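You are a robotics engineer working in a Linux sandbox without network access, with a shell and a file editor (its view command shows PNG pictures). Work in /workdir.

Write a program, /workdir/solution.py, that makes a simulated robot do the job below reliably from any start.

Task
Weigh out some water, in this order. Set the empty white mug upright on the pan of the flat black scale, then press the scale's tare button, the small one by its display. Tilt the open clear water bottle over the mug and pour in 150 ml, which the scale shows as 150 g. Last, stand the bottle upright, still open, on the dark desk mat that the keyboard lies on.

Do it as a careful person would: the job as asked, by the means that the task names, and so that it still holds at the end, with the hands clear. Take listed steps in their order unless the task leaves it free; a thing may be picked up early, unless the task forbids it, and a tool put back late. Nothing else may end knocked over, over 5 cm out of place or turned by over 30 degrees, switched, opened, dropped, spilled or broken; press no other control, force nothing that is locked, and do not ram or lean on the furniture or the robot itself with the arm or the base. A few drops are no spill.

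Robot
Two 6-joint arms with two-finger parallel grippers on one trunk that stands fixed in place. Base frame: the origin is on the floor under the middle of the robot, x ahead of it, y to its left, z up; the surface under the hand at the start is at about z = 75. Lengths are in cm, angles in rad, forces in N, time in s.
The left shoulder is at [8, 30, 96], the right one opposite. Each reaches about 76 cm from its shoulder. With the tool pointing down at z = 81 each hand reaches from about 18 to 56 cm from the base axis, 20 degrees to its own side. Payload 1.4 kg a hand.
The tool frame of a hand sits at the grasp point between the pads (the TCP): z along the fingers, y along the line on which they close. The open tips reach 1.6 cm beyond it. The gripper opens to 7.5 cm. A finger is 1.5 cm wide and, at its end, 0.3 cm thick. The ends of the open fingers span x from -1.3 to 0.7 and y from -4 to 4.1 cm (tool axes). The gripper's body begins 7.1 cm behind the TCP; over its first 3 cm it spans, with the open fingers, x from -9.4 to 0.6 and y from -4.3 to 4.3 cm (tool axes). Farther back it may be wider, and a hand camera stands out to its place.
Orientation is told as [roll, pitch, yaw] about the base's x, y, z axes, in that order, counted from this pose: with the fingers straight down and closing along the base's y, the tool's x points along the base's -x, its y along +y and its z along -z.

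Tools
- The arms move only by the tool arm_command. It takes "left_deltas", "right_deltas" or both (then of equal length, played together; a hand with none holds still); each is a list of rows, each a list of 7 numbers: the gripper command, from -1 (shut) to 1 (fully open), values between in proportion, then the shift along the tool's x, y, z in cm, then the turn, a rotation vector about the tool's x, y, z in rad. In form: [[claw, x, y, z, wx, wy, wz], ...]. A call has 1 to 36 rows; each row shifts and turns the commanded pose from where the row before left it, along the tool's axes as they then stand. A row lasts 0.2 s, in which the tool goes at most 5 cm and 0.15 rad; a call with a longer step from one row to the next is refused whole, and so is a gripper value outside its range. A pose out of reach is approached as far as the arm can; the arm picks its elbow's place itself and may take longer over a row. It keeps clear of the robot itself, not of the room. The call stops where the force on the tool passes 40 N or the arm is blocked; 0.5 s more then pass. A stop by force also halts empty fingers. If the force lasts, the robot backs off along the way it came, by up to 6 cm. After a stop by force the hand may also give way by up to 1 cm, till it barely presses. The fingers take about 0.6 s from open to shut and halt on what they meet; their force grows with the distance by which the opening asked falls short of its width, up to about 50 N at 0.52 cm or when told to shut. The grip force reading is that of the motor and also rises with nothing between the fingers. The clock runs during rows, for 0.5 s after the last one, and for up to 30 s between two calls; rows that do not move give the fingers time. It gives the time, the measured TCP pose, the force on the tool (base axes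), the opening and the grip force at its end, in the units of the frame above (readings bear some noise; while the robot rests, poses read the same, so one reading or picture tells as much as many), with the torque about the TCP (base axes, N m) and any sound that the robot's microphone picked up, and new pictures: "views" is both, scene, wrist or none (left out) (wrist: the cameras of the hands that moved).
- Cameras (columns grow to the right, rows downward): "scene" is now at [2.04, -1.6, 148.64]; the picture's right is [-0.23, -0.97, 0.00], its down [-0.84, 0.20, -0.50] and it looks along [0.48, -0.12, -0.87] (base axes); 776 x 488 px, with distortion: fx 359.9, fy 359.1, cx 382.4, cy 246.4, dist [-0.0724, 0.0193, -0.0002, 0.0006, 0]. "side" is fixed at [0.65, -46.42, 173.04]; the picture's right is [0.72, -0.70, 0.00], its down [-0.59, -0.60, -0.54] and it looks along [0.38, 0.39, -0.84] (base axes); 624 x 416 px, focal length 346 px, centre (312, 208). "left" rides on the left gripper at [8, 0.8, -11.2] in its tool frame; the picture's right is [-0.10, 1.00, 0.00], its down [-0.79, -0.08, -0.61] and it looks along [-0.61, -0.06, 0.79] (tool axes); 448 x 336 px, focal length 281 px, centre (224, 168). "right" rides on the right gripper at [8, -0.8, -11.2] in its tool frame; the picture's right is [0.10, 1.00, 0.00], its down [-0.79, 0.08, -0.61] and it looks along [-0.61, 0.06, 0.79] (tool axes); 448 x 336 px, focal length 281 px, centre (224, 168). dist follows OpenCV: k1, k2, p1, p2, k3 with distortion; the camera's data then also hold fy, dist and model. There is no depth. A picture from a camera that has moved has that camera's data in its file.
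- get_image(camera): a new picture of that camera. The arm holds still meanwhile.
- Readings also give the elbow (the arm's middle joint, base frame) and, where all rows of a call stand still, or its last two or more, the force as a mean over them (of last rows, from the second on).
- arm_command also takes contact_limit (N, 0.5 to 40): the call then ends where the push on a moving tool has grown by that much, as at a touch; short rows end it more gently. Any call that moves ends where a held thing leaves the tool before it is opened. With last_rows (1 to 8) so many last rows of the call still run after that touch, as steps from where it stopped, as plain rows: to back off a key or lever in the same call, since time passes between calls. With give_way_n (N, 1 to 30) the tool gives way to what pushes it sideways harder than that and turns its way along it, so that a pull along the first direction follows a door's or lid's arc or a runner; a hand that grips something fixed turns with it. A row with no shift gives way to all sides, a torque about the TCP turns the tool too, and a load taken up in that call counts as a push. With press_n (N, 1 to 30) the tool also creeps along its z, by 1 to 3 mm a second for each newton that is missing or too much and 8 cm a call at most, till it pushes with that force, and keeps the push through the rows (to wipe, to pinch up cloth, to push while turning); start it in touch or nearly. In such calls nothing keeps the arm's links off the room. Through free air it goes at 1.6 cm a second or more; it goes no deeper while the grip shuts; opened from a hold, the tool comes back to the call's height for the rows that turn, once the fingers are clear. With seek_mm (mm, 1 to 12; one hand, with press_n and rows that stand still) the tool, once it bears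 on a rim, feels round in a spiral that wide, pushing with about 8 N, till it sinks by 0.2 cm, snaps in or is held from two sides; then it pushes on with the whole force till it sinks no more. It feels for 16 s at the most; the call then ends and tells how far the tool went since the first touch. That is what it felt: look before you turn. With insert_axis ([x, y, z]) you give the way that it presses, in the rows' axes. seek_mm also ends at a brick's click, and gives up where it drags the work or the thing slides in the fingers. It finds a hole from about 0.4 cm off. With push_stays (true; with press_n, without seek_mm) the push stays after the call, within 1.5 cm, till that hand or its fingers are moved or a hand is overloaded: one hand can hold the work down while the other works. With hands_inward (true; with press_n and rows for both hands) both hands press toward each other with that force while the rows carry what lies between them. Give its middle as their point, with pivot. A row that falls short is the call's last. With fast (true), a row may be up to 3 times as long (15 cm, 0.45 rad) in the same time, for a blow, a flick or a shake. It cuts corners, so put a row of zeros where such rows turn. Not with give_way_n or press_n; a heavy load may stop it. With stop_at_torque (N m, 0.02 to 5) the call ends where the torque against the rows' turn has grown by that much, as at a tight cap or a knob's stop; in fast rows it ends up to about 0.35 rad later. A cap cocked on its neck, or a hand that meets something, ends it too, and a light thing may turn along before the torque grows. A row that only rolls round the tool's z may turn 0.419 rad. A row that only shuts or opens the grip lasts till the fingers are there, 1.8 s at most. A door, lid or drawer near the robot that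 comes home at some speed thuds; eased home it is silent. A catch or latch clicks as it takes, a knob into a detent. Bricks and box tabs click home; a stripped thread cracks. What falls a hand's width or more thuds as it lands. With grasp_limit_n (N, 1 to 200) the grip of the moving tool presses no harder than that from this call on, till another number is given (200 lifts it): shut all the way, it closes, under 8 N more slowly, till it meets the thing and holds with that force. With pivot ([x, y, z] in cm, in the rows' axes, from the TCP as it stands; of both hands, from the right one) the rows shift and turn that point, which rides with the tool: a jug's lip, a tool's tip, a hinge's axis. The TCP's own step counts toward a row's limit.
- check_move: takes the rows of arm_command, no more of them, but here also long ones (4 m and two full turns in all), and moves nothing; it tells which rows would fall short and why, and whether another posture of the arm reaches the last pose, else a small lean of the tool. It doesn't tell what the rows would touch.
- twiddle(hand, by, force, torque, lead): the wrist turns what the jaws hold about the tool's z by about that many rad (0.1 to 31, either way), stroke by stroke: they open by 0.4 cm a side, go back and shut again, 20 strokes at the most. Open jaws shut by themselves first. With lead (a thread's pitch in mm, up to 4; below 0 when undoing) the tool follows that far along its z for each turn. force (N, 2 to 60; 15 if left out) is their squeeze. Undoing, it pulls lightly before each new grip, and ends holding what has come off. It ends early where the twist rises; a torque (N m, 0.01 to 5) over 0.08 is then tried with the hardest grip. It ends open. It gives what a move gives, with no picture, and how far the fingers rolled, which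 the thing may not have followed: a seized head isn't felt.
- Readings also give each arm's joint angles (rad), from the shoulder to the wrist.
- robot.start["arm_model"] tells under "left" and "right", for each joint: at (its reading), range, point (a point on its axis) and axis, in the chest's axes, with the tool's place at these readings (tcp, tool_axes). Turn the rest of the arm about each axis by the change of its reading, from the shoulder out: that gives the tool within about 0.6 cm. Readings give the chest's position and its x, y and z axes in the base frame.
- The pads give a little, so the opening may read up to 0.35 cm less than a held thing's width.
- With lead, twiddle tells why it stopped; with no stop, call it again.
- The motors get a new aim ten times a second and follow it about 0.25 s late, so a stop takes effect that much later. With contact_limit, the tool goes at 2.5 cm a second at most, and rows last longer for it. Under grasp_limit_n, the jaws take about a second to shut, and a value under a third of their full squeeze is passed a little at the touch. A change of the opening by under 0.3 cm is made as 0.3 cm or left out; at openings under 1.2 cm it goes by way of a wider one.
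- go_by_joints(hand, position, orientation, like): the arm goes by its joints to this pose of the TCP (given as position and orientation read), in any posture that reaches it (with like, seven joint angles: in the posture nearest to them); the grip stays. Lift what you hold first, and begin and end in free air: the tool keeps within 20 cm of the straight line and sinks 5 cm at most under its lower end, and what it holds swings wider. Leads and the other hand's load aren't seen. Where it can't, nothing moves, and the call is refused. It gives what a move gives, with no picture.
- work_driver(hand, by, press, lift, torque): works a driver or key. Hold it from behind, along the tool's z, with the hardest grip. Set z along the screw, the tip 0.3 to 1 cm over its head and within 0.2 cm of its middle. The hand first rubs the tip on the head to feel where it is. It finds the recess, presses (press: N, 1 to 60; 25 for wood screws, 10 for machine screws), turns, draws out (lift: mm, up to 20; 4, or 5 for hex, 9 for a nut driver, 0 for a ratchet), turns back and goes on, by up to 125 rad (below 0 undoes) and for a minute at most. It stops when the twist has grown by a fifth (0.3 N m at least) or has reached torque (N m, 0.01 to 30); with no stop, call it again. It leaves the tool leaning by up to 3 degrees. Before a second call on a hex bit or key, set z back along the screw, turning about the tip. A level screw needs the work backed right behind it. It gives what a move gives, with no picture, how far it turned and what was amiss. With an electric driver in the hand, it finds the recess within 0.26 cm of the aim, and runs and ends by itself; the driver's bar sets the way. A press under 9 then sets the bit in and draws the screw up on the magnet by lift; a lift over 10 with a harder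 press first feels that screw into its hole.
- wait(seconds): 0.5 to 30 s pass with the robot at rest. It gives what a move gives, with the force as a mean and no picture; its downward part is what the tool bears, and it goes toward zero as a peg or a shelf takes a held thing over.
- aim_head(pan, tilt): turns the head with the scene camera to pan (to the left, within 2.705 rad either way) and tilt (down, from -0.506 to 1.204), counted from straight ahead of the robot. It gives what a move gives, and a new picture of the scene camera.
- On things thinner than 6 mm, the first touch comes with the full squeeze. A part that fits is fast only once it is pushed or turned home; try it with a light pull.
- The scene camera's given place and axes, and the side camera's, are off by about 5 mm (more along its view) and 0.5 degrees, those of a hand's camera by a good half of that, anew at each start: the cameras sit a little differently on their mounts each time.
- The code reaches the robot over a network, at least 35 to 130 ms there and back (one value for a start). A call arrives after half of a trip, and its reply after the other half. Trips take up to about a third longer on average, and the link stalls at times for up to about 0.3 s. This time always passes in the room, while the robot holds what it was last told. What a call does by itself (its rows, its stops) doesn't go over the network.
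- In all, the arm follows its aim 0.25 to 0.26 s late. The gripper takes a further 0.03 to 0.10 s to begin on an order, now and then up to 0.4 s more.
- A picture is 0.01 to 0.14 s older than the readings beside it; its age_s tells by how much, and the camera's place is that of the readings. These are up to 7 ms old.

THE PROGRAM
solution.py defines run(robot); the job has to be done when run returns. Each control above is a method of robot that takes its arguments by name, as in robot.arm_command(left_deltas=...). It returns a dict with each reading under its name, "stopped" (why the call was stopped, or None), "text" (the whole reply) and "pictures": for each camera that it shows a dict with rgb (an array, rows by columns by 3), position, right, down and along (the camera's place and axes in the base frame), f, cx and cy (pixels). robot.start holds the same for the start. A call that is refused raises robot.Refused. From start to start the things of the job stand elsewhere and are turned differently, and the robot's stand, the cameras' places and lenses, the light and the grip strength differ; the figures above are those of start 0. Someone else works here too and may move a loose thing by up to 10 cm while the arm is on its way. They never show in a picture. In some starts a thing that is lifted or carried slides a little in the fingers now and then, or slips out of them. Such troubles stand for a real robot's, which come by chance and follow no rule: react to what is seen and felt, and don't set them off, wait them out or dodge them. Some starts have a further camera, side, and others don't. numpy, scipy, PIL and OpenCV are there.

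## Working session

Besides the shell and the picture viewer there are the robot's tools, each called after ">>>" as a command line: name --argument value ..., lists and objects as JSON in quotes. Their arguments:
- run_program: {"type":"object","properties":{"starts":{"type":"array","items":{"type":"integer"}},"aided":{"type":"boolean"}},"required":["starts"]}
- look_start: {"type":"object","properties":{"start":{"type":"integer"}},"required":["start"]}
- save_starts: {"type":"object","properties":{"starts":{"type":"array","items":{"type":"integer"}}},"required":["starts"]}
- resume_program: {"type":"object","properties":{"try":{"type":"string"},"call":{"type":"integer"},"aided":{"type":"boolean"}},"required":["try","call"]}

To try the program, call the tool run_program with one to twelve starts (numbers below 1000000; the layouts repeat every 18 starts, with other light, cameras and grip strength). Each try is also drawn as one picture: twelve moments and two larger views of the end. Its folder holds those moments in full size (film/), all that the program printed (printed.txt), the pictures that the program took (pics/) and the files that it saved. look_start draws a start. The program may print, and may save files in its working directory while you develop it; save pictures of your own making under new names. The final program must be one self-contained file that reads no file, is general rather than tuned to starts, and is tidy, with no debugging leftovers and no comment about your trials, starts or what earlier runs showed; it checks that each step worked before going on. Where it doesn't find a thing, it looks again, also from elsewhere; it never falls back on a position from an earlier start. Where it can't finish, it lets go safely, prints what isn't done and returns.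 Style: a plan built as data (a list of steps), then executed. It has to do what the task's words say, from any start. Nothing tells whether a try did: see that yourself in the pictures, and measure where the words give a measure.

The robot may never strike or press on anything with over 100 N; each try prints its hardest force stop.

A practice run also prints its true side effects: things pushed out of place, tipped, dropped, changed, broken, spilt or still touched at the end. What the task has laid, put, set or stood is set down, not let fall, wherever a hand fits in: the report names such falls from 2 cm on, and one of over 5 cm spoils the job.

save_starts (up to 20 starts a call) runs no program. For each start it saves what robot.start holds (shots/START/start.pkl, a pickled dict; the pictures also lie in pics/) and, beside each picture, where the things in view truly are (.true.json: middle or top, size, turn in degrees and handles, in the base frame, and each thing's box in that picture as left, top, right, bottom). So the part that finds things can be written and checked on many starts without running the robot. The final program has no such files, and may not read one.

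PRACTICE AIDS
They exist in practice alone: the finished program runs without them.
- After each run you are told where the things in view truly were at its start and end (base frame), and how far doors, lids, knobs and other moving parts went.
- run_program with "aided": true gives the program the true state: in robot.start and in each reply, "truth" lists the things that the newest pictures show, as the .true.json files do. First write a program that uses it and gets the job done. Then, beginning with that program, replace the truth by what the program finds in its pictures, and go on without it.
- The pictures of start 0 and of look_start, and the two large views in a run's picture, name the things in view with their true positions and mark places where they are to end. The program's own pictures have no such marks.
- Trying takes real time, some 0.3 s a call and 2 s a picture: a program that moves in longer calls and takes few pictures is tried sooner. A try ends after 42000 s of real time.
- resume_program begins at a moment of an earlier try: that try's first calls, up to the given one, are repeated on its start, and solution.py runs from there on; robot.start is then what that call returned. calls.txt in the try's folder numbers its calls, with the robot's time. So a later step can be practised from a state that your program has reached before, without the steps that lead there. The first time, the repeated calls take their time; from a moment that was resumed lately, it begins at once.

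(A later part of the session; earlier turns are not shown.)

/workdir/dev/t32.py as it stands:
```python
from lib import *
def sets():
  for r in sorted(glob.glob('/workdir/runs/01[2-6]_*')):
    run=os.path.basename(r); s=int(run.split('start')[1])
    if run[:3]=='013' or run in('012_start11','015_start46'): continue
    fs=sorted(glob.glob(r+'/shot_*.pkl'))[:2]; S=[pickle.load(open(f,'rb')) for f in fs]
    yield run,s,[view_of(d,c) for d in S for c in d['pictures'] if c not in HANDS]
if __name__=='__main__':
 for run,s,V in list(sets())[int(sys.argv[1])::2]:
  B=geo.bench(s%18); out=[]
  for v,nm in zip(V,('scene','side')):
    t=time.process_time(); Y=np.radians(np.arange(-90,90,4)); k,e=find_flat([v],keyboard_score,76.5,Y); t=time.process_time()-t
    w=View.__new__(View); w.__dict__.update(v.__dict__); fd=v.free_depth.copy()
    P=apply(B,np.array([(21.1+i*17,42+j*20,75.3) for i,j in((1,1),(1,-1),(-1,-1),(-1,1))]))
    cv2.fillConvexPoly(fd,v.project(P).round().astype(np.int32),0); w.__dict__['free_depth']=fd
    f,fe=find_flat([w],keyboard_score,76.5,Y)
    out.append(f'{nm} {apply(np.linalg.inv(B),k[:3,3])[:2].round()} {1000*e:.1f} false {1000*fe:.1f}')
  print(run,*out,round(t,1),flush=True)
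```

```bash
cd /workdir/dev; cat src/g_plan.py; cat t34.py
```

```text
# ---------------------------------------------------------------- choosing poses

CLUTTER_Z = DESK_Z + 1.8                    # top of the flat things that lie about
PINCH = np.array([-1.2, 0, -0.85])          # the point of the fingers that meets the mug's rim
TIP = np.array([-0.3, 0, 1.6])
PINCH_OPENING = 4.2
LIFT, HOVER = 4.0, 3.2                      # the bottle over the desk, and over the mat
TILTS = np.radians([0, 12, 24, 36, 48, 55, 62, 71, 80, 88, 96, 102])
SAFE_TILT = TILTS[6]                        # no water runs yet
FIELD_OF_VIEW = np.array([0.67, 0.53])      # half angles of a hand's camera


def merit(space, poses, roomy=3.0):
    """Ease of each row of poses: 1 or more if it is roomy, below 0 if it is not to be tried."""
    poses = np.asarray(poses)
    q = space.arm.joints(poses).reshape(len(poses), -1, 6)
    value = (space.arm.slack(q.reshape(-1, 6)).reshape(q.shape[:2]).min(1) - MIN_SLACK) / 0.2
    for k in np.array_split(np.flatnonzero(value > 0), 1 + (value > 0).sum() * q.shape[1] // 200):
        if len(k):
            gap = space.clearance(q[k].reshape(-1, 6)).reshape(len(k), -1).min(1)
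            value[k] = np.minimum(value[k], (gap - 0.15 * roomy) / (0.85 * roomy))
    return np.minimum(value, 1 + 0.1 * (value - 1))


def best_of(options, merits, costs=0.0):
    """The option that is easiest for its cost: (merit, option)."""
    k = int(np.argmax(np.where(merits > 0, merits - np.asarray(costs), -9)))
    return merits[k], options[k]


def ranked(options, merits, costs):
    """The options that may be tried, the easiest for its cost first: (its merit less its cost, option)."""
    worth = merits - np.asarray(costs)
    return [(worth[k], options[k]) for k in np.argsort(-worth, kind="stable") if merits[k] > 0]


def sight_gap(eye, points, balls):
    """By how much the lines of sight from `eye` to the points miss all of the balls."""
    lines, centres = np.asarray(points, float) - eye, balls[:, :3] - eye
    along = np.clip(lines @ centres.T / (lines * lines).sum(-1)[..., None], 0, 1)
    return (np.linalg.norm(along[..., None] * lines[..., None, :] - centres, axis=-1) - balls[:, 3]).min(-1)


def in_sight(hand, poses, targets, opening):
    """For each pose of the hand: 1 if its camera sees all targets well past the fingers, below 0 if not."""
    cameras = np.asarray(poses) @ hand.camera
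    seen = (targets - cameras[:, None, :3, 3]) @ cameras[:, :3, :3]
    border = (FIELD_OF_VIEW - abs(np.arctan2(seen[..., :2], seen[..., 2:]))).min((1, 2))
    past = sight_gap(hand.camera[:3, 3], apply(hand.camera, seen), hand_balls(opening)[:-4]).min(1) / 15
    return np.minimum(np.minimum(border, past) / 0.12, 1)


def circle(centre, radius, n=8):
    return centre + radius * Kinematics.ray(np.arange(n) * 2 * np.pi / n, np.full(n, np.pi / 2))


def display_corners(scale):
    return apply(scale, DISPLAY + np.array([(1, 1, 0), (1, -1, 0), (-1, -1, 0), (-1, 1, 0)]) * (*DISPLAY_SIZE, 0) / 2)


def bottle_columns(foot):
    return [(foot, BOTTLE_R, foot[2] + 15), (foot, 2.6, foot[2] + 17.5), (foot, 1.8, foot[2] + BOTTLE_H)]


def balls_in(pose, balls):
    """Balls of the base frame as the tool at `pose` sees them."""
    return np.column_stack([apply(np.linalg.inv(pose), balls[:, :3]), balls[:, 3]])


@dataclass
class Mug:
    foot: np.ndarray
    handle: float

    @property
    def rim(self):
        return self.foot + MUG_H * UP

    @property
    def columns(self):
        return [(self.foot, MUG_R, self.rim[2]), (self.foot + 5.7 * heading(self.handle), 2.0, self.rim[2] - 0.5)]

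    @property
    def balls(self):
        return np.array([[*(self.foot + h * UP), MUG_R] for h in (3.9, 7.0)]
                        + [[*(self.foot + 5.7 * heading(self.handle) + 5.5 * UP), 2.6]])


@dataclass
class MugGrip:
    """A pinch of the mug's wall from above, `side` round from its handle."""
    side: float
    facing: float
    dip: float

    def pose(self, mug, above=0.0):
        where = mug.handle + self.side
        rim = mug.rim + (MUG_R - 0.25) * heading(where)
        return tool_pose(tool_axes(where + self.facing, self.dip), PINCH, rim + above * UP)


def plan_mug_goal(space, grip, mug, scale):
    """How the mug is to stand on the pan, best with its handle away from the display: (merit, goal)."""
    spins = np.radians(np.arange(-120, 121, 15))
    goals = [Mug(scale[:3, 3], mug.handle + spin) for spin in spins]
    aside = bearing(scale[:3, 0]) - 0.7
    merits = merit(space, [[grip.pose(goal, h) for h in (0, 6)] for goal in goals])
    costs = 0.08 * abs(spins) + 0.3 * np.maximum(abs(wrap(mug.handle + spins - aside)) - 0.8, 0)
    return best_of(goals, np.where(merits > 0, np.maximum(merits - costs, 0.01), -1))


def plan_pinch(space, mug, scale):
    """The best pinch for this arm to take the mug to the pan with: (merit, grip)."""
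    grips = [MugGrip(*g) for g in itertools.product(np.radians(np.arange(60, 301, 15)), (-np.pi / 2, np.pi / 2),
                                                    np.radians([70, 82, 58, 48]))]
    picks = merit(space, [[g.pose(mug, h) for h in (0, 7)] for g in grips])
    puts = [plan_mug_goal(space, g, mug, scale)[0] if pick > 0 else -1 for g, pick in zip(grips, picks)]
    costs = [0.6 * abs(g.dip - 1.22) + 4 * max(0, 1 - g.dip) + 0.15 * max(0, 1.6 - abs(wrap(g.side))) for g in grips]
    return best_of(grips, np.minimum(picks, puts), costs)


def plan_press(hand, space, scale, tried):
    """The best axes, unlike those tried, for shut fingers on the button with the display in sight: (merit, axes)."""
    options = [tool_axes(*o) for o in itertools.product(np.radians(np.arange(-180, 180, 10)), np.radians([86, 78, 70, 60]))]
    poses = np.array([[tool_pose(axes, TIP, apply(scale, BUTTON) + h * UP) for h in (0, 2, 5)] for axes in options])
    sight = np.minimum(*(in_sight(hand, poses[:, k], display_corners(scale), 0) for k in (1, 2)))
    steep = unit((poses[:, 2] @ hand.camera)[:, :3, 3] - apply(scale, DISPLAY))[:, 2]
    alike = [max([0] + [axes[:, 1] @ other[:, 1] - 0.6 for other in tried]) for axes in options]
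    costs = 0.5 * (1 - sight) + 2 * np.maximum(0.85 - steep, 0) + 3 * np.array(alike)
    return best_of(options, merit(space, poses, 2.5), costs)


@dataclass
class BottleGrip:
    """A grip round the bottle, `height` above its foot and `depth` behind the TCP, the fingers `dip` below the horizon.

    With no roll, the hand's camera is below the fingers."""
    dip: float
    height: float
    depth: float
    roll: float = 0.0

    def axes(self, yaw):
        return tool_axes(yaw, self.dip) @ turn(self.roll * UP)

    def point(self, height):
        """The point of the bottle's axis at this height, in the tool frame."""
        return self.axes(0)[2] * (height - self.height) - self.depth * UP

    def pose(self, foot, yaw):
        return tool_pose(self.axes(yaw), self.point(0), foot)

    @cached_property
    def balls(self):
        heights = (3.2, 5.5, 8, 10.5, 13, 15, 16.7, 18.3, 20)
        return np.array([[*self.point(h), np.interp(h, *BOTTLE_SIDE) + 0.25 * (h > 4)] for h in heights])

    @cached_property
    def shape(self):
        return np.vstack([hand_balls(2 * BOTTLE_R), self.balls])


BOTTLE_GRIPS = [BottleGrip(np.radians(dip), *rest) for dip, *rest in
                ((21, 9.0, 1.0), (15, 10.3, 1.1), (28, 8.4, 0.5), (28, 9.2, 1.0, np.pi), (38, 9.2, 0.6, np.pi))]


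@dataclass
class Approach:
    """The way of the open hand to a grip on the bottle, rising by `slope` as it backs off."""
    grip: BottleGrip
    yaw: float
    slope: float

    def pose(self, foot, back=0.0):
        return shifted(self.grip.pose(foot, self.yaw), back * (self.slope * UP - heading(self.yaw)))


def plan_approach(space, grip, foot, facing, step=5):
    """The best approach to a bottle that stands at `foot`: (merit, approach)."""
    options = [Approach(grip, yaw, slope) for yaw in np.radians(np.arange(-180, 180, step)) for slope in (0.15, 0.5, 1.0)]
    poses = [[o.pose(foot, back) for back in (0, 2.5, 5, 8)] + [o.pose(foot + LIFT * UP)] for o in options]
    return best_of(options, merit(space, poses, 2.5), [0.12 * abs(wrap(o.yaw - facing)) + 0.25 * o.slope for o in options])


def plan_stand(hand_space, load_space, grip, spots, rooms, here):
    """The best of the free spots on the mat to which the bottle can be carried: (spot, approach), or None."""
    costs = 0.25 * np.maximum(7.5 - rooms, 0) + 0.015 * np.linalg.norm(spots - here[:3, 3], axis=1)
    order = np.argsort(costs)[:40]
    merits, approaches = zip(*(plan_approach(hand_space, grip, spots[k], bearing(here[:3, 2]), 10) for k in order))
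    for _, (spot, approach) in ranked(list(zip(spots[order], approaches)), np.array(merits), costs[order])[:12:3]:
        if plan_carry(load_space, here, approach.pose(spot + HOVER * UP)):
            return spot, approach
    return None


def mouth_track(grip, twist):
    """How far the mouth stays back from the middle of the mug's rim, and above it, at each of TILTS."""
    track = []
    for tilt in TILTS:
        back = np.interp(np.degrees(tilt), (0, 48, 64), (13, 1.5, 0.8))
        axes = turn((0, tilt, 0)) @ grip.axes(twist)
        centres, radii = (grip.shape[:, :3] - grip.point(BOTTLE_H)) @ axes.T - (back, 0, 0), grip.shape[:, 3]
        side = np.maximum(np.linalg.norm(centres[:, :2], axis=1) - MUG_R, 0)
        reach = radii + (2.6 if tilt <= SAFE_TILT else 1.2)
        over_mug = (np.sqrt(np.maximum(reach ** 2 - side ** 2, 0)) - centres[:, 2])[side < reach]
        over_pan = radii + 2.8 - MUG_H - centres[:, 2]
        track.append((back, max(*over_mug, *over_pan)))
    return np.array(track)


@dataclass
class Pour:
    """The bottle tips towards `toward`; upright, the fingers point `twist` round from there."""
    grip: BottleGrip
    toward: float
    twist: float
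    track: np.ndarray

    def mouth(self, rim, tilt):
        back, above = (np.interp(tilt, TILTS, values) for values in self.track.T)
        return rim - back * heading(self.toward) + above * UP

    def pose(self, rim, tilt):
        axes = turn(tilt * heading(self.toward + np.pi / 2)) @ self.grip.axes(self.toward + self.twist)
        return tool_pose(axes, self.grip.point(BOTTLE_H), self.mouth(rim, tilt))

    def resembles(self, other):
        return (self.grip.roll == other.grip.roll and abs(wrap(self.toward - other.toward)) < 0.35
                and abs(self.twist - other.twist) < 0.6)


def plan_pours(arm, grip, mug, scale):
    """Ways to tip the bottle, ranked: best with its mouth low, its weight on a finger and the display left free."""
    tracks = {twist: mouth_track(grip, twist) for twist in np.radians([35, 45, 60, 75, 90, -35, -45, -60, -75, -90])}
    options = [Pour(grip, toward, *item) for toward in np.radians(np.arange(-180, 180, 7.5)) for item in tracks.items()]
    poses = [[o.pose(mug.rim, tilt) for tilt in TILTS] for o in options]
    merits = np.minimum(merit(Space(arm, grip.shape, mug.columns, floor=CLUTTER_Z), poses, 1.2),
                        merit(Space(arm, grip.shape, floor=DESK_Z), poses))
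    sideways = np.array([np.cos(o.toward - bearing(scale[:3, 0])) for o in options])
    costs = 0.7 * np.maximum(sideways + 0.2, 0) + [0.12 * o.track[7:10, 1].mean() + 0.5 * np.cos(o.twist) for o in options]
    return ranked(options, merits, costs)


def plan_watch(hand, columns, scale, mug, pour, pourer):
    """Poses, the best first, from which the free hand sees the display and the bottle's mouth over the mug."""
    rng, n = np.random.default_rng(1), 50000
    display = apply(scale, DISPLAY)
    rings = [apply(pour.pose(mug.rim, tilt), pour.grip.point(RING_H)) for tilt in (SAFE_TILT, TILTS[8])]
    targets = np.array([*display_corners(scale), mug.rim, *rings])
    away, elevation = rng.uniform(20, 38, n), rng.uniform(*np.radians([42, 80]), n)
    eyes = display + away[:, None] * Kinematics.ray(rng.uniform(-np.pi, np.pi, n), np.pi / 2 - elevation)
    along = unit(unit(targets[2:6] - eyes[:, None]).mean(1) + rng.normal(0, 0.2, (n, 3)))
    right = unit(np.cross(UP, along))
    right = unit(right + np.tan(rng.uniform(-1.2, 1.2, (n, 1))) * np.cross(along, right))
    cameras = np.tile(np.eye(4), (n, 1, 1))
    cameras[:, :3, :3], cameras[:, :3, 3] = np.stack([right, np.cross(along, right), along], -1), eyes
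    poses = cameras @ np.linalg.inv(hand.camera)
    sight = in_sight(hand, poses, targets, 7.5)
    cost = 0.04 * away + 0.05 * np.maximum(away - 32, 0) + 2.5 * np.maximum(abs(elevation - np.radians(64)) - 0.2, 0)
    cost += np.maximum(0.55 - abs(unit(rings[0] - eyes) @ heading(pour.toward)), 0)
    keep = np.flatnonzero((sight > 0.15) & (hand.arm.slack(hand.arm.joints(poses)) > 0.12))
    keep = keep[np.argsort((cost - sight)[keep])[:1500]]
    if not len(keep):
        return []
    poses, eyes, sight, cost = poses[keep], eyes[keep], sight[keep], cost[keep]

    tipped = [pour.pose(mug.rim, tilt) for tilt in np.radians([0, 25, 50, 70, 90])]
    ease = merit(Space(hand.arm, hand_balls(7.5), columns, pourer.arm.sweep(tipped, pour.grip.shape), CLUTTER_Z), poses[:, None], 4.5)
    centres, radii = pourer.arm.balls(pourer.arm.joints(tipped[2:]), pour.grip.shape)
    blocks = np.column_stack([centres[:, :-5].reshape(-1, 3), np.tile(radii[:-5] - 0.6, 3)])
    gaps = np.array([min(sight_gap(eye, targets, blocks).min(), sight_gap(eye, targets[:4], mug.balls).min()) for eye in eyes])
    score = np.minimum.reduce([sight, ease, gaps / 1.5]) - cost
    return [poses[k] for k in np.argsort(-score) if ease[k] > 0.25 and gaps[k] > 0]
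from t32 import *
for run,s,V in list(sets())[int(sys.argv[1])::2]:
  T=geo.truth(s%18)['desk mat']['centre']; out=[]
  for W in (V,V[:1],V[1:]):
    t=time.process_time(); m=find_mat(W)
    if m is None: out.append('none'); continue
    sp,ro=find_spots(W,m); P=apply(np.linalg.inv(geo.bench(s%18)),sp[ro>5.5]) if (ro>5.5).any() else np.zeros((1,3))
    out.append(f'{np.linalg.norm(m[:2,3]-T[:2]):.0f}cm r{ro.max():.0f} y<{P[:,1].max():.0f}')
  print(run,*out,sep=' | ',flush=True)
```

```bash
cd /workdir/dev; cat src/h_job.py | sed -n 1,340p
```

```text
# ---------------------------------------------------------------- pouring

RUN_ON = 0.25               # s for which water still arrives after the picture that ends the pour


class Gauge:
    """A cloud of guesses at the grams in the mug and at the tilt, in degrees, at which the bottle brims.

    Beyond that tilt the water runs as over a weir, and the brim recedes as it runs."""

    def __init__(self, grams, tilt, n=6000):
        self.rng, self.tilt = np.random.default_rng(0), tilt
        self.guesses = self.rng.uniform((grams, tilt, 1.3, 10), (grams, 105, 2.5, 25), (n, 4)).T

    @property
    def grams(self):
        return self.guesses[0]

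    def flows(self):
        _, brim, weir, _ = self.guesses
        return weir * np.maximum(self.tilt - brim, 0) ** 2

    def tilt_for(self, flow, period):
        """The tilt that keeps up this flow through the next period, rather too low than too high."""
        _, brim, weir, grams_per_degree = self.guesses
        return np.percentile(brim + np.sqrt(flow / weir) + flow * period / grams_per_degree, 35)

    def advance(self, seconds, tilt):
        grams, brim, weir, grams_per_degree = self.guesses
        noise = self.rng.standard_t(3, self.guesses.shape)
        grams += 0.25 * noise[0]
        brim += 0.12 * noise[1]
        weir *= np.exp(0.02 * noise[2].clip(-4, 4))
        grams_per_degree *= np.exp(0.03 * noise[3].clip(-4, 4))
        for self.tilt in np.interp(np.arange(8), (1, 5), (self.tilt, tilt)):
            run = np.minimum(self.flows(), 60) * seconds / 8
            grams += run
            brim += run / grams_per_degree

    def weigh(self, shown, steady=False):
        weights = (1 + ((self.grams - shown) / 4.5) ** 2) ** -4
        self.guesses = self.guesses[:, self.rng.choice(len(weights), len(weights), p=weights / weights.sum())]
        self.guesses[0] = shown if steady else self.grams.clip(shown - 6, shown + 6)


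class Post:
    """A hand's camera at rest over the scale, with where the display and the mug show from there."""

    def __init__(self, hand, scale, mug):
        self.hand, view = hand, hand.rig.look(hand.name)
        self.scale, panel_quality = locate(view, panel_outline, scale, 5.0, PANEL_SPREAD, (-3, -1.5, 0, 1.5, 3))
        self.mug, mug_quality = locate(view, mug_outline, frame(origin=mug.foot), 5.0)
        self.reader = Reader(view, self.scale)
        self.good = panel_quality > 0.55 and mug_quality > 0.35 and self.reader.read(view, 0) is not None

    def look(self):
        return self.hand.rig.look(self.hand.name)

    def steady_reading(self, expected):
        """What the display shows once it has come to rest."""
        last = None
        for _ in range(6):
            self.hand.rig.wait(0.8)
            grams = self.reader.read(self.look(), expected)
            if grams is not None and last is not None and abs(grams - last) <= 1:
                return grams
            last = grams
        raise Trouble("the display shows no steady number")


class Spout:
    """Tips the bottle over the mug, and keeps its mouth in place by sightings of the ring on its neck."""

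    def __init__(self, hold, pour, rim):
        self.hold, self.hand, self.pour, self.rim = hold, hold.hand, pour, rim
        self.seat = np.linalg.inv(pour.grip.pose(np.zeros(3), 0))
        self.offset, self.spread = -hold.sag, 1.5 ** 2 * np.eye(3)         # the true place less the read one

    @property
    def bottle(self):
        return shifted(self.hand.pose @ self.hold.slide @ self.seat, self.offset)

    @property
    def tilt(self):
        return np.arccos(min(self.bottle[2, 2], 1))

    @property
    def hand_tilt(self):
        """The tilt in degrees by the joints alone, which tell small changes more finely than the camera."""
        return np.degrees(np.arccos((self.hand.pose @ self.seat)[2, 2]))

    @property
    def secure(self):
        """Whether the bottle is still well behind the fingertips."""
        return self.hold.firm and self.hold.slide[:3, 3] @ self.seat[:3, 0] < self.pour.grip.depth + 0.8

    def pose(self, tilt):
        return self.hold.amend(self.pour.pose(self.rim - self.offset, tilt))

    def miss(self):
        return self.pour.mouth(self.rim, self.tilt) - apply(self.bottle, BOTTLE_H * UP)

    def sight(self, post, view, reach):
        """Weigh in one sighting, which tells little along the line of sight; says whether the ring showed."""
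        expected = shifted(self.bottle, apply(post.mug, MUG_H * UP) - self.rim)
        found, quality = locate(view, ring_outline, expected, reach, depths=(0,))
        self.spread = self.spread + 0.12 ** 2 * np.eye(3)
        if quality < 0.42:
            return False
        ring = apply(found, RING_H * UP)
        ray = unit(ring - view.eye)
        gain = self.spread @ np.linalg.inv(self.spread + 0.2 ** 2 * np.eye(3) + 5.0 ** 2 * np.outer(ray, ray))
        self.offset = self.offset + gain @ (ring - apply(expected, RING_H * UP))
        self.spread = self.spread - gain @ self.spread
        return True

    def swing(self, tilt, speed):
        tilts = np.linspace(self.tilt, tilt, 2 + int(abs(tilt - self.tilt) / 0.07))[1:]
        self.hand.move([self.pose(a) for a in tilts], speed, 0.35)

    def nudge(self, *steps):
        """Tip on by these angles, a row for each, and take up half of the mouth's miss."""
        miss = self.miss()
        size = np.linalg.norm(miss)
        mend = miss * min(0.5, 0.7 / size) if size > 0.3 else np.zeros(3)
        tilts = self.tilt + np.cumsum([0, *steps])
        poses = [self.pose(tilts[0])] + [shifted(self.pose(a), mend) for a in tilts[1:]]
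        if not self.hand.send([difference(a, b) for a, b in zip(poses, poses[1:])]):
            raise Trouble(f"the pouring hand was stopped: {self.hand.rig.reading['stopped']}")

    def run(self, post, gauge):
        """Let the water run at a rate that falls as the mug fills, and cut it off at the target."""
        period, clock, unread = 1.0, self.hand.rig.reading["time_s"], 0
        while self.tilt < TILTS[-1] and unread < 3 and self.secure:
            view, now = post.look(), self.hand.rig.reading["time_s"]
            period, clock = np.clip(now - clock, 0.8, 3), now
            gauge.advance(period, self.hand_tilt)
            shown = post.reader.read(view, gauge.grams.mean())
            if shown is None or shown < gauge.grams.mean() - 25:
                unread += 1
            else:
                unread = 0
                gauge.weigh(shown)
            left = TARGET_G - gauge.grams.mean()
            if left <= gauge.flows().mean() * (RUN_ON + period / 2) + 0.3:
                break
            short = gauge.tilt_for(np.clip((left - 8) / 3.8, 3.0, 11), period) - gauge.tilt
            self.sight(post, view, 1.5)
            self.nudge(np.radians(np.clip(0.8 * short, -2.5, 0 if unread else 2.0)))
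            self.hold.regard()
        self.nudge(*np.radians([-6, -4]))
        gauge.advance(RUN_ON, gauge.tilt)
        gauge.tilt = self.hand_tilt


# ---------------------------------------------------------------- the steps of the job

PARKS = [(swivel, -0.45, 1.5, 1.3, 0, 0) for swivel in (0.9, 1.7, -0.1)]        # joints of the left arm
LOOKOUTS = [(swivel, -0.05, 1.55, 1.42, 0, 0) for swivel in (-0.6, 0.0, 0.6, 1.2)]


@dataclass
class Kind:
    """How a thing is handled."""
    name: str
    outline: Callable           # what the hand that holds it sees of it
    squeeze: float              # N
    widths: tuple               # readings of the opening that show it between the fingers
    opening: float              # the opening that frees it
    lift: float


MUG = Kind("mug", mug_outline, 200, (0.2, 1.3), PINCH_OPENING, SCALE_H + 2.5)
BOTTLE = Kind("bottle", held_bottle_outline, 14, (3.5, 7.0), 7.5, LIFT)         # its wall is thin


class Hold:
    """A thing in a hand, and how it has slid in the fingers since it was taken."""

    def __init__(self, hand, kind, planned, foot, balls, away):
        self.hand, self.kind, self.home = hand, kind, hand.pose
        self.error = np.linalg.inv(planned) @ self.home
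        self.sag = (self.home - planned)[2, 3] * UP         # how much lower the hand is than it reads
        self.balls, self.away = balls, away                 # its bulk and the hand's way off it, in the tool frame
        self.seat, self.first_seat = np.linalg.inv(planned) @ frame(origin=foot), None

    @property
    def firm(self):
        return self.kind.widths[0] < self.hand.width < self.kind.widths[1]

    @property
    def slide(self):
        return np.eye(4) if self.first_seat is None else self.seat @ np.linalg.inv(self.first_seat)

    def amend(self, pose):
        """The pose of the hand that puts the thing where `pose` would have put it before it slid."""
        return pose @ np.linalg.inv(self.slide)

    def regard(self):
        """Look how the thing sits in the fingers."""
        view = View(self.hand.rig.picture(self.hand.name))
        view.pose = self.hand.camera
        seat, quality = locate(view, self.kind.outline, self.seat, 2.2, HELD_SPREAD, (-1, 0, 1))
        if quality > 0.4:
            self.seat, self.first_seat = seat, seat if self.first_seat is None else self.first_seat
        self.hand.load = np.column_stack([apply(self.slide, self.balls[:, :3]), self.balls[:, 3]])

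    def check(self):
        if not self.firm:
            raise Trouble(f"the {self.kind.name} is not between the fingers")
        self.regard()


class Job:
    """What is known of the desk and what has been done, with the actions of the plan."""

    def __init__(self, robot):
        self.rig, self.facts, self.doubts = Rig(robot), set(), 0
        self.scale = self.spots = self.mug = self.bottle = None
        self.mug_sightings, self.presses, self.pours, self.posts = [], [], [], []
        self.hold = self.grip = self.pourer = self.post = self.spout = None
        self.grams, self.wet = 0, False

    # ---- looking

    def columns(self):
        held = self.hold and self.hold.kind
        return ([] if held is MUG else self.mug.columns) + ([] if held is BOTTLE else bottle_columns(self.bottle))

    def raise_to(self, hand, posture):
        q = np.array(posture) * (1 if hand.name == "left" else -1, 1, 1, 1, 1, 1)
        hand.travel(hand.arm.poses(q)[0], hand.space(floor=FREE_Z), 1.5)

    def park(self, posture=PARKS[0]):
        for hand in self.rig.hands.values():
            hand.rise()
        for hand in self.rig.hands.values():
            hand.opening = 7.5
            self.raise_to(hand, posture)

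    def viewpoints(self):
        """Pictures of the desk, in batches that take more and more effort."""
        self.park()
        yield self.rig.look_round()
        if "head pan, tilt" in self.rig.reading:
            ahead, tilt = self.rig.reading["head pan, tilt"]
            views = []
            for pan in (ahead + 0.6, ahead - 0.6):
                self.rig.call("aim_head", pan=pan, tilt=tilt)
                views.append(self.rig.look("scene"))
            self.rig.call("aim_head", pan=ahead, tilt=tilt)
            yield views
        for posture in PARKS[1:]:
            self.park(posture)
            yield self.rig.look_round()
        self.park()
        for hand in self.rig.hands.values():
            views = []
            for posture in LOOKOUTS:
                self.raise_to(hand, posture)
                views.append(self.rig.look(hand.name))
            self.raise_to(hand, PARKS[0])
            yield views

    def recognise(self, views):
        """Note the things that these pictures show; returns the names of those still unknown."""
        doubt = 0.08 * (len(views) - 1)
        scale, evidence = find_scale(views)
        if evidence > 0.45 + doubt:
            self.scale = scale
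        mat = find_mat(views)
        spots, rooms = ([], []) if mat is None else find_spots(views, mat)
        if max(rooms, default=0) > 5.5:
            self.spots = spots, rooms
        foot, evidence = find_standing(views, bottle_score)
        self.bottle = foot if evidence > 0.55 + doubt else None
        foot, evidence = find_standing(views, mug_score)
        if self.scale is not None and np.linalg.norm(foot - self.scale[:3, 3]) < 7:
            foot, evidence = find_standing(views, mug_score, self.scale[2, 3], foot)
        self.mug = None
        if evidence > 0.55 + doubt:
            upright = (2, 2, 0.05, 0.002, 0.002, 0.002)
            self.mug_sightings = [(view, locate(view, mug_shadow, frame(origin=foot), 1.5, upright, (0,))[0]) for view in views]
            self.mug = Mug(foot, find_handle(self.mug_sightings))
        things = {"scale": self.scale, "mat": self.spots, "bottle": self.bottle, "mug": self.mug}
        return [name for name, thing in things.items() if thing is None]

    def survey(self):
        """Find all things, from the more viewpoints the more often a thing was not where it seemed to be."""
        views, missing = [], []
        for effort, batch in enumerate(self.viewpoints(), 2):
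            views += batch
            missing = self.recognise(views)
            if not missing and effort >= self.doubts:
                break
        if missing:
            raise Trouble(f"no picture shows the {' or the '.join(missing)}")
        if np.linalg.norm(self.mug.foot - self.scale[:3, 3]) > 4:
            self.facts.discard("mug set")

    def follow_bottle(self):
        """Note where the bottle stands now, if the room's cameras show it somewhere else."""
        foot, evidence = find_standing(self.rig.look_round(), bottle_score, near=self.bottle)
        if evidence > 0.6 and np.linalg.norm(foot - self.bottle) > 2.5:
            self.bottle = foot

    def sight(self, hand, what, outline, pose, spread=SPREAD):
        view = self.rig.look(hand.name)
        found, quality = locate(view, outline, pose, 4.0, spread)
        if quality < 0.38:
            self.doubts += 1
            raise Trouble(f"the hand's camera does not see the {what} where it should be")
        return view, found

    def close_in(self, hand, what, outline, pose, station, gaps, spread=SPREAD):
        """Lead the hand through station(gap) for each gap, sighting anew the thing that should be at `pose`.

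        Returns the motion that takes `pose` to where the thing last showed."""
        gaps, guess = list(gaps), pose
        for _ in range(len(gaps) + 4):
            _, found = self.sight(hand, what, outline, guess, spread)
            fix, guess = found @ np.linalg.inv(pose), level(found)
            if np.linalg.norm(difference(hand.pose, fix @ station(gaps[0]))[0]) < 0.5 + 0.14 * gaps[0]:
                gaps.pop(0)
            if not gaps:
                return fix
            hand.line(fix @ station(gaps[0]), 0.5)
        raise Trouble(f"the {what} does not stay in its place")

    # ---- holding

    def best_hand(self, plan):
        """The hand for which plan(hand) gives the highest merit, with the plan for it."""
        plans = {hand: plan(hand) for hand in self.rig.hands.values()}
        hand = max(plans, key=lambda h: plans[h][0] - 0.5 * (h.pose[2, 3] > FREE_Z + 3) * (plans[h][0] > 0))
        if plans[hand][0] <= 0:
            raise Trouble("neither hand has room for it")
        return hand, plans[hand][1]
```

```bash
cd /workdir/dev; cat src/h_job.py | sed -n 340,670p; cat t32.py; cat devtools.py
```

```text
        return hand, plans[hand][1]

    def take(self, hold):
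        hand, self.hold = hold.hand, hold
        lifted = shifted(hold.home, hold.kind.lift * UP)
        hand.grip(0, grasp_limit_n=hold.kind.squeeze)
        hold.check()
        hand.line(lifted, 0.35, 0.4)
        hold.check()
        hand.settle(hold.amend(lifted), 0.6)

    def carry_to(self, pose):
        hand = self.hold.hand
        way = plan_carry(hand.space(self.columns()), hand.pose, self.hold.amend(pose))
        if way is None:
            raise Trouble(f"there is no free way for the {self.hold.kind.name}")
        hand.move(way, 0.5, 0.4)
        self.hold.check()

    def release(self):
        hold, self.hold = self.hold, None
        hold.hand.load = None
        hold.hand.grip(hold.kind.opening)
        hold.hand.line(hold.hand.pose @ frame(origin=hold.away), 0.35, 1.0)

    def let_go(self):
        """Stand whatever is held where it came from, or failing that where it is, and draw the hand off."""
        self.facts -= {"found", "mug held", "watching", "bottle held"}
        spout, self.spout, hold = self.spout, None, self.hold
        if hold is None:
            return
        with suppress(Trouble):
            hold.check()
            if spout is not None:
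                spout.swing(0, 0.6)
            self.carry_to(shifted(hold.home, hold.kind.lift * UP))
        if hold.firm:
            hold.hand.lower(shifted(hold.hand.pose, (hold.amend(hold.home) - hold.hand.pose)[2, 3] * UP))
        self.release()

    # ---- the mug

    def pick_mug(self):
        if not self.wet:
            self.facts.discard("tared")
        for _ in range(3):
            hand, grip = self.best_hand(lambda h: plan_pinch(
                h.space(bottle_columns(self.bottle), hand_balls(PINCH_OPENING), CLUTTER_Z), self.mug, self.scale))
            hand.opening = PINCH_OPENING
            hand.travel(grip.pose(self.mug, 7), hand.space(self.columns(), floor=CLUTTER_Z))
            view, found = self.sight(hand, "mug", mug_outline, frame(origin=self.mug.foot))
            self.mug_sightings.append((view, found))
            before = self.mug.handle
            self.mug = Mug(at_height(apply(found, MUG_H * UP), self.mug.foot[2]), find_handle(self.mug_sightings))
            if abs(wrap(self.mug.handle - before)) < 0.35:
                break
        hand.line(grip.pose(self.mug, 7))
        mug = frame(origin=self.mug.foot)
        fix = self.close_in(hand, "mug", mug_outline, mug, lambda gap: grip.pose(self.mug, gap), (7, 3.5))
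        hand.line(fix @ grip.pose(self.mug), 0.4)
        self.mug = Mug(at_height(apply(fix, self.mug.rim), self.mug.foot[2]), self.mug.handle)
        self.grip, here = grip, hand.pose
        self.take(Hold(hand, MUG, grip.pose(self.mug), self.mug.foot, balls_in(here, self.mug.balls), 7 * here[2, :3]))

    def follow_scale(self):
        """Note where the scale lies now, if the room's cameras show it somewhere else; says whether they do."""
        found, evidence = find_scale(self.rig.look_round(), self.scale)
        moved = evidence > 0.45 and np.linalg.norm(apply(found, DISPLAY) - apply(self.scale, DISPLAY)) > 2.5
        if moved:
            self.scale = found
        return moved

    def set_mug(self):
        hand = self.hold.hand
        for attempt in range(3):
            ease, goal = plan_mug_goal(hand.space(self.columns(), hand_balls(PINCH_OPENING), CLUTTER_Z), self.grip, self.mug, self.scale)
            if ease <= 0:
                raise Trouble("the pan is out of reach")
            rest = self.grip.pose(goal) @ self.hold.error
            self.carry_to(shifted(rest, 2.5 * UP))
            if attempt == 2 or not self.follow_scale():
                break
        hand.lower(self.hold.amend(rest))
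        self.mug = goal
        self.release()
        _, found = self.sight(hand, "mug", mug_outline, frame(origin=goal.foot))
        if np.linalg.norm((apply(found, MUG_H * UP) - goal.rim)[:2]) > 2.5:
            raise Trouble("the mug does not stand where it was set")

    def read_display(self, hand):
        view, found = self.sight(hand, "display", panel_outline, self.scale, PANEL_SPREAD)
        return Reader(view, found).read(view, 0)

    def press_tare(self, hand, axes, depth):
        """Press the button if the display is legible from there; says whether it then shows zero."""
        def station(gap):
            return tool_pose(axes, TIP, apply(self.scale, BUTTON) + gap * UP)

        hand.opening = 0
        hand.travel(station(5), hand.space(self.columns(), floor=CLUTTER_Z))
        if self.read_display(hand) is None:
            return False
        fix = self.close_in(hand, "display", panel_outline, self.scale, station, (5, 2), PANEL_SPREAD)
        hand.line(fix @ station(1.3), 0.4, 0.2)
        hand.follow(between(hand.pose, fix @ station(-depth)), 0.25, contact_limit=18)
        hand.line(fix @ station(5), 0.5, 1.0)
        self.scale = level(fix @ self.scale, self.scale[2, 3])
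        self.rig.wait(1.0)
        return self.read_display(hand) in (-1, 0, 1)

    def tare(self):
        for depth in (1.5, 1.7, 2.2, 2.6):
            hand, axes = self.best_hand(lambda h: plan_press(
                h, h.space(self.columns(), hand_balls(0), 70), self.scale, self.presses[-3:]))
            self.presses.append(axes)
            if self.press_tare(hand, axes, depth):
                return
        raise Trouble("the display does not go to zero")

    # ---- the bottle

    def bottle_grips(self):
        """The hands and grips that have room at the bottle, the likeliest first: (worth, hand, grip)."""
        grips = []
        for hand, (rank, grip) in itertools.product(self.rig.hands.values(), enumerate(BOTTLE_GRIPS)):
            ease, _ = plan_approach(Space(hand.arm, hand_balls(7.5), self.mug.columns), grip, self.bottle, 0)
            if ease > 0:
                grips.append((min(ease, 0.7) - 0.15 * rank - 0.02 * np.linalg.norm(hand.arm.base - self.bottle), hand, grip))
        return sorted(grips, key=lambda option: -option[0])

    def reaches_mat(self, hand, grip, facing, pour=None, posts=()):
        """Whether the hand can carry the bottle from where it stands to the mat, by way of the pour if one is given."""
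        others = hand.other.arm.sweep(posts or [hand.other.pose], hand_balls(7.5))
        empty, laden = (Space(hand.arm, shape, self.mug.columns, others) for shape in (hand_balls(7.5), grip.shape))
        ease, approach = plan_approach(empty, grip, self.bottle, facing)
        lifted = approach.pose(self.bottle + LIFT * UP)
        here = lifted if pour is None else pour.pose(self.mug.rim, 0)
        return ease > 0 and plan_carry(laden, lifted, here) and plan_stand(empty, laden, grip, *self.spots, here)

    def choose_pour(self):
        """Choose a way to pour, unlike those tried, that the other hand can watch and that leads on to the mat."""
        ways = [(worth + more - 0.4 * sum(pour.resembles(tried) for tried in self.pours), hand, pour)
                for worth, hand, grip in self.bottle_grips() for more, pour in plan_pours(hand.arm, grip, self.mug, self.scale)]
        rejected = []
        for _, hand, pour in sorted(ways, key=lambda way: -way[0]):
            if len(rejected) > 15 or any(hand is other and pour.resembles(like) for other, like in rejected):
                continue
            posts = plan_watch(hand.other, self.columns(), self.scale, self.mug, pour, hand)
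            if posts and self.reaches_mat(hand, pour.grip, pour.toward + pour.twist, pour, posts[:1]):
                self.pourer, self.grip, self.posts = hand, pour.grip, posts
                return self.pours.append(pour)
            rejected.append((hand, pour))
        raise Trouble("neither hand has room to take the bottle and pour")

    def apart(self, hand, others):
        """Those posts from which the hand's camera sees the mug from another side than from any of `others`."""
        def ray(pose):
            return unit((pose @ hand.camera)[:3, 3] - self.mug.rim - 4 * UP)

        return [pose for pose in self.posts if all(ray(pose) @ ray(other) < np.cos(0.45) for other in others)]

    def take_post(self, hand, poses, last_resort=None):
        """Bring the hand to the first of these poses from which the display and the mug show well."""
        tries = []
        while poses and len(tries) < 4:
            tries.append(poses[0])
            poses = [pose for pose in poses if np.linalg.norm((pose - poses[0]) @ hand.camera[:, 3]) > 4]
        for pose in tries if last_resort is None else [*tries[:2], last_resort]:
            with suppress(Trouble):
                hand.travel(pose, hand.space(self.columns(), floor=CLUTTER_Z), 1.0)
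                self.post = Post(hand, self.scale, self.mug)
                if self.post.good:
                    return
        raise Trouble("no place is found from which the display and the mug show")

    def check_mug(self, post):
        """Make sure that the mug stands on the pan, and note where."""
        place = apply(np.linalg.inv(post.scale) @ post.mug, np.zeros(3))
        if abs(place[:2]).max() > 3.6:
            self.facts.discard("mug set")
            raise Trouble("the mug is not on the pan")
        foot = at_height(apply(self.scale, place), self.scale[2, 3])
        if np.linalg.norm(foot - self.mug.foot) > 1.8:
            self.mug = Mug(foot, self.mug.handle)

    def watch(self):
        self.follow_bottle()
        self.choose_pour()
        watcher = self.pourer.other
        if self.pourer.pose[2, 3] < FREE_Z:
            self.pourer.rise()
            self.raise_to(self.pourer, PARKS[0])
        watcher.opening = 7.5
        self.take_post(watcher, self.apart(watcher, self.posts[:1]) + self.posts)
        self.check_mug(self.post)
        if not self.wet and abs(self.post.steady_reading(0)) > 2:
            self.facts.discard("tared")
            raise Trouble("the display does not show zero")

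    def pick_bottle(self):
        self.follow_bottle()
        hand, grip, foot, facing = self.pourer, self.grip, self.bottle, self.pours[-1].toward + self.pours[-1].twist
        if "poured" in self.facts:
            ways = (way for _, *way in self.bottle_grips() if self.reaches_mat(*way, facing))
            hand, self.grip = _, grip = next(ways, (hand, grip))
        hand.opening = 7.5
        space = hand.space(self.mug.columns, hand_balls(7.5))
        ease, approach = plan_approach(space, grip, foot, facing)
        if ease <= 0:
            raise Trouble("the hand has no room at the bottle")
        gaps = [8, 4.2]
        for gap in (12, 17):
            if merit(space, [[approach.pose(foot, back) for back in (gap - 2, gap)]])[0] < 0.4:
                break
            gaps.insert(0, gap)
        hand.travel(approach.pose(foot, gaps[0]), hand.space(self.columns(), hand_balls(7.5)))
        away = np.linalg.solve(approach.pose(foot), approach.pose(foot, 8))[:3, 3]
        try:
            fix = self.close_in(hand, "bottle", bottle_outline, frame(origin=foot), lambda gap: approach.pose(foot, gap), gaps)
        except Trouble:
            if np.linalg.norm((hand.pose[:3, 3] - foot)[:2]) < 7:
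                hand.line(hand.pose @ frame(origin=away / 2), 0.35, 1.0)
            raise
        hand.line(fix @ approach.pose(foot), 0.3)
        self.bottle = at_height(apply(fix, foot + grip.height * UP), foot[2])
        self.take(Hold(hand, BOTTLE, approach.pose(self.bottle), self.bottle, grip.balls, away))

    def aim(self, spout):
        """Sight the mouth of the tipped bottle from two sides, and bring it over the middle of the mug."""
        watcher, stations, sightings = self.post.hand, [], 0
        while True:
            self.hold.check()
            sightings += spout.sight(self.post, self.post.look(), 4.0)
            stations.append(watcher.pose)
            others = self.apart(watcher, stations)
            if sightings == 2 or len(stations) == 3 + (sightings == 0) or not others:
                break
            self.take_post(watcher, others, watcher.pose)
        if not sightings:
            raise Trouble("the bottle's mouth does not show over the mug")
        spout.swing(SAFE_TILT, 0.4)

    def pour_water(self):
        self.carry_to(self.pours[-1].pose(self.mug.rim + self.hold.sag, 0))
        self.post = Post(self.post.hand, self.scale, self.mug)
        self.check_mug(self.post)
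        self.spout = spout = Spout(self.hold, self.pours[-1], self.mug.rim)
        spout.swing(SAFE_TILT, 0.5)
        self.aim(spout)
        self.grams = self.post.steady_reading(self.grams)
        gauge, self.wet = Gauge(self.grams, spout.hand_tilt), True
        for _ in range(4):
            if self.grams >= TARGET_G - 2:
                break
            if not spout.secure:
                raise Trouble("the bottle is sliding out of the fingers")
            spout.run(self.post, gauge)
            self.grams = self.post.steady_reading(gauge.grams.mean())
            gauge.weigh(self.grams, steady=True)
        spout.swing(0, 0.5)
        self.spout = None
        if self.grams < TARGET_G - 5:
            raise Trouble(f"the scale shows only {self.grams} g")

    def stand_bottle(self):
        hand = self.hold.hand
        self.hold.check()
        empty = hand.space(self.columns(), hand_balls(7.5), DESK_Z + 1)
        plan = plan_stand(empty, hand.space(self.columns()), self.grip, *self.spots, hand.pose)
        if plan is None:
            raise Trouble("no free place on the mat is within reach")
        spot, approach = plan
        rest = approach.pose(spot) @ self.hold.error
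        self.carry_to(shifted(rest, HOVER * UP))
        hand.lower(self.hold.amend(rest))
        self.hold.away = np.linalg.solve(approach.pose(spot), approach.pose(spot, 8))[:3, 3]
        self.bottle = spot
        self.release()
        _, found = self.sight(hand, "bottle", bottle_outline, frame(origin=spot))
        if np.linalg.norm((apply(found, self.grip.height * UP) - spot)[:2]) > 3.5:
            raise Trouble("the bottle does not stand where it was set")


# ---------------------------------------------------------------- the plan

@dataclass
class Step:
    words: str
    action: Callable
    result: str                 # the fact that it brings about
    serves: str = None          # the fact that makes it needless

    def due(self, facts):
        return self.result not in facts and self.serves not in facts


PLAN = [
    Step("find the scale, the mug, the bottle and the mat", Job.survey, "found", serves="bottle set"),
    Step("pick up the mug", Job.pick_mug, "mug held", serves="mug set"),
    Step("set the mug on the scale's pan", Job.set_mug, "mug set"),
    Step("press the tare button", Job.tare, "tared"),
    Step("bring a camera over the display", Job.watch, "watching", serves="poured"),
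    Step("pick up the bottle", Job.pick_bottle, "bottle held", serves="bottle set"),
    Step(f"pour in {TARGET_G} g", Job.pour_water, "poured"),
    Step("stand the bottle on the mat", Job.stand_bottle, "bottle set"),
    Step("draw the hands clear", Job.park, "clear"),
]
MOST_SETBACKS = 7


def run(robot):
    job, setbacks = Job(robot), 0
    while (due := [step for step in PLAN if step.due(job.facts)]) and setbacks < MOST_SETBACKS:
        try:
            due[0].action(job)
            job.facts.add(due[0].result)
        except Trouble as trouble:
            print(f"Could not {due[0].words}: {trouble}.")
            setbacks += 1
            with suppress(Trouble):
                job.let_go()
    if due:
        with suppress(Trouble):
            job.park()
        print(f"Not done: {'; '.join(step.words for step in due)}.")
    else:
        print(f"Done; the scale shows {job.grams} g.")
from lib import *
def sets():
  for r in sorted(glob.glob('/workdir/runs/01[2-6]_*')):
    run=os.path.basename(r); s=int(run.split('start')[1])
    if run[:3]=='013' or run in('012_start11','015_start46'): continue
    fs=sorted(glob.glob(r+'/shot_*.pkl'))[:2]; S=[pickle.load(open(f,'rb')) for f in fs]
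    yield run,s,[view_of(d,c) for d in S for c in d['pictures'] if c not in HANDS]
if __name__=='__main__':
 for run,s,V in list(sets())[int(sys.argv[1])::2]:
  B=geo.bench(s%18); out=[]
  for v,nm in zip(V,('scene','side')):
    t=time.process_time(); Y=np.radians(np.arange(-90,90,4)); k,e=find_flat([v],keyboard_score,76.5,Y); t=time.process_time()-t
    w=View.__new__(View); w.__dict__.update(v.__dict__); fd=v.free_depth.copy()
    P=apply(B,np.array([(21.1+i*17,42+j*20,75.3) for i,j in((1,1),(1,-1),(-1,-1),(-1,1))]))
    cv2.fillConvexPoly(fd,v.project(P).round().astype(np.int32),0); w.__dict__['free_depth']=fd
    f,fe=find_flat([w],keyboard_score,76.5,Y)
    out.append(f'{nm} {apply(np.linalg.inv(B),k[:3,3])[:2].round()} {1000*e:.1f} false {1000*fe:.1f}')
  print(run,*out,round(t,1),flush=True)

# ---- development only
import pickle, sys, time, traceback
np.set_printoptions(precision=2,suppress=True,linewidth=200)
_log=open('log.txt','w'); _n=[0]; _S={}
def log(*a): print(*a,file=_log,flush=True)
def _stack(): return '/'.join(f.name for f in traceback.extract_stack()[:-2] if f.filename==__file__ and not f.name.startswith('_') and f.name not in('run','<listcomp>','<lambda>','call','send','follow','move','look'))
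_call=Rig.call
def _logged(self,tool,**k):
    _S['rig']=self; r=_call(self,tool,**k); _n[0]+=1
    if r.get('pictures'):
        d={a:b for a,b in self.reading.items() if a not in('arm_model',)}; d['tag']=_stack(); _S['shot']=d
        pickle.dump(d,open(f"shot_{_n[0]:03d}_{'_'.join(r['pictures'])}.pkl",'wb'))
    if tool=='arm_command':
        h=self.hands['left' if 'left_deltas' in k else 'right']
        log(f"#{_n[0]} t{self.reading['time_s']:.1f} {_stack()} {h.name[0]} n{len(k[h.name+'_deltas'])}",h.pose[:3,3],'F',h.read('wrist_force'),'w',h.width,h.read('grasp_force'),r.get('stopped') or '')
    if 'reach' in r['text'] or 'sound' in r['text'] or 'heard' in r['text']:
        log('   TEXT',[l for l in r['text'].split('\n') if not any(l.startswith(p) for p in('left_','right_','chest','time','head','left joints','right joints'))])
    return r
Rig.call=_logged
def true(name):
    for t in _S['rig'].reading.get('truth',[]):
        if t['name']==name: return t
_locate=locate
def locate(view,outline,pose,*a,**k):
    f,q=_locate(view,outline,pose,*a,**k)
    if outline is not mug_shadow and view.play!=5 or (a[1:2]==(HELD_SPREAD,) and pickle.dump((outline.__name__,pose,f,q),open(f'held_{_n[0]:03d}.pkl','wb')) or a[1:2]==(HELD_SPREAD,) and _S.update(q=q)):
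        s,r=difference(pose,f); log(f'#{_n[0]}    locate {outline.__name__} q {q:.2f} at',f[:3,3],'d',(f-pose)[:3,3],'rot',np.degrees(r).round(1))
        pickle.dump((outline.__name__,pose,f,q),open(f'fit_{_n[0]:03d}_{outline.__name__}.pkl','wb'))
    return f,q
_read=Reader.read
def _r(self,view,e):
    v=_read(self,view,e); t=true('water bottle'); log(f'#{_n[0]}    READ',v,'exp',round(e),'true tilt',t and t['tilt']); return v
Reader.read=_r
_rec=Job.recognise
def _recog(self,views):
    m=_rec(self,views); log('FOUND missing',m,'scale',None if self.scale is None else (self.scale[:3,3],round(np.degrees(bearing(self.scale[:3,0])))),'mug',self.mug,'bottle',self.bottle); return m
Job.recognise=_recog
for _f in ('find_standing','find_flat'):
    def _w(*a,_g=globals()[_f],**k):
        r=_g(*a,**k); log('   ',_g.__name__,a[1].__name__,len(a[0]),r[0] if r[0].ndim==1 else r[0][:3,3],round(r[1],2)); return r
    globals()[_f]=_w
_nudge=Spout.nudge
def _nd(self,*s):
    b=self.bottle; log('      NUDGE t',self.hand.rig.reading['time_s'],'cmd',np.degrees(self.tilt).round(2),'meas',self.hand_tilt.round(2),'step',np.degrees(s).round(2),'miss',self.miss(),'off',self.offset); _nudge(self,*s)
Spout.nudge=_nd
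_run=run
def run(robot):
    try: _run(robot)
    except Exception: log(traceback.format_exc()); print("FAILED",traceback.format_exc()[-420:])
_let=Job.let_go
def _lg(self): log('TROUBLE',traceback.format_exc().strip().split('\n')[-1]); _let(self)
Job.let_go=_lg
_reg=Hold.regard
def _rg(self):
    _reg(self); S=self.slide; log(f'#{_n[0]}    SLIDE {self.kind.name} q {_S["q"]:.2f}',S[:3,3],np.degrees(Rotation.from_matrix(S[:3,:3]).as_rotvec()).round(1),'seat',apply(self.seat,9*UP))
Hold.regard=_rg
import os as _os
_init=Rig.__init__
def _ini(self,robot):
    _init(self,robot)
    if 1000<=int(_os.getcwd().split('start')[-1])<2000: self.room_cameras=['scene']
Rig.__init__=_ini
```

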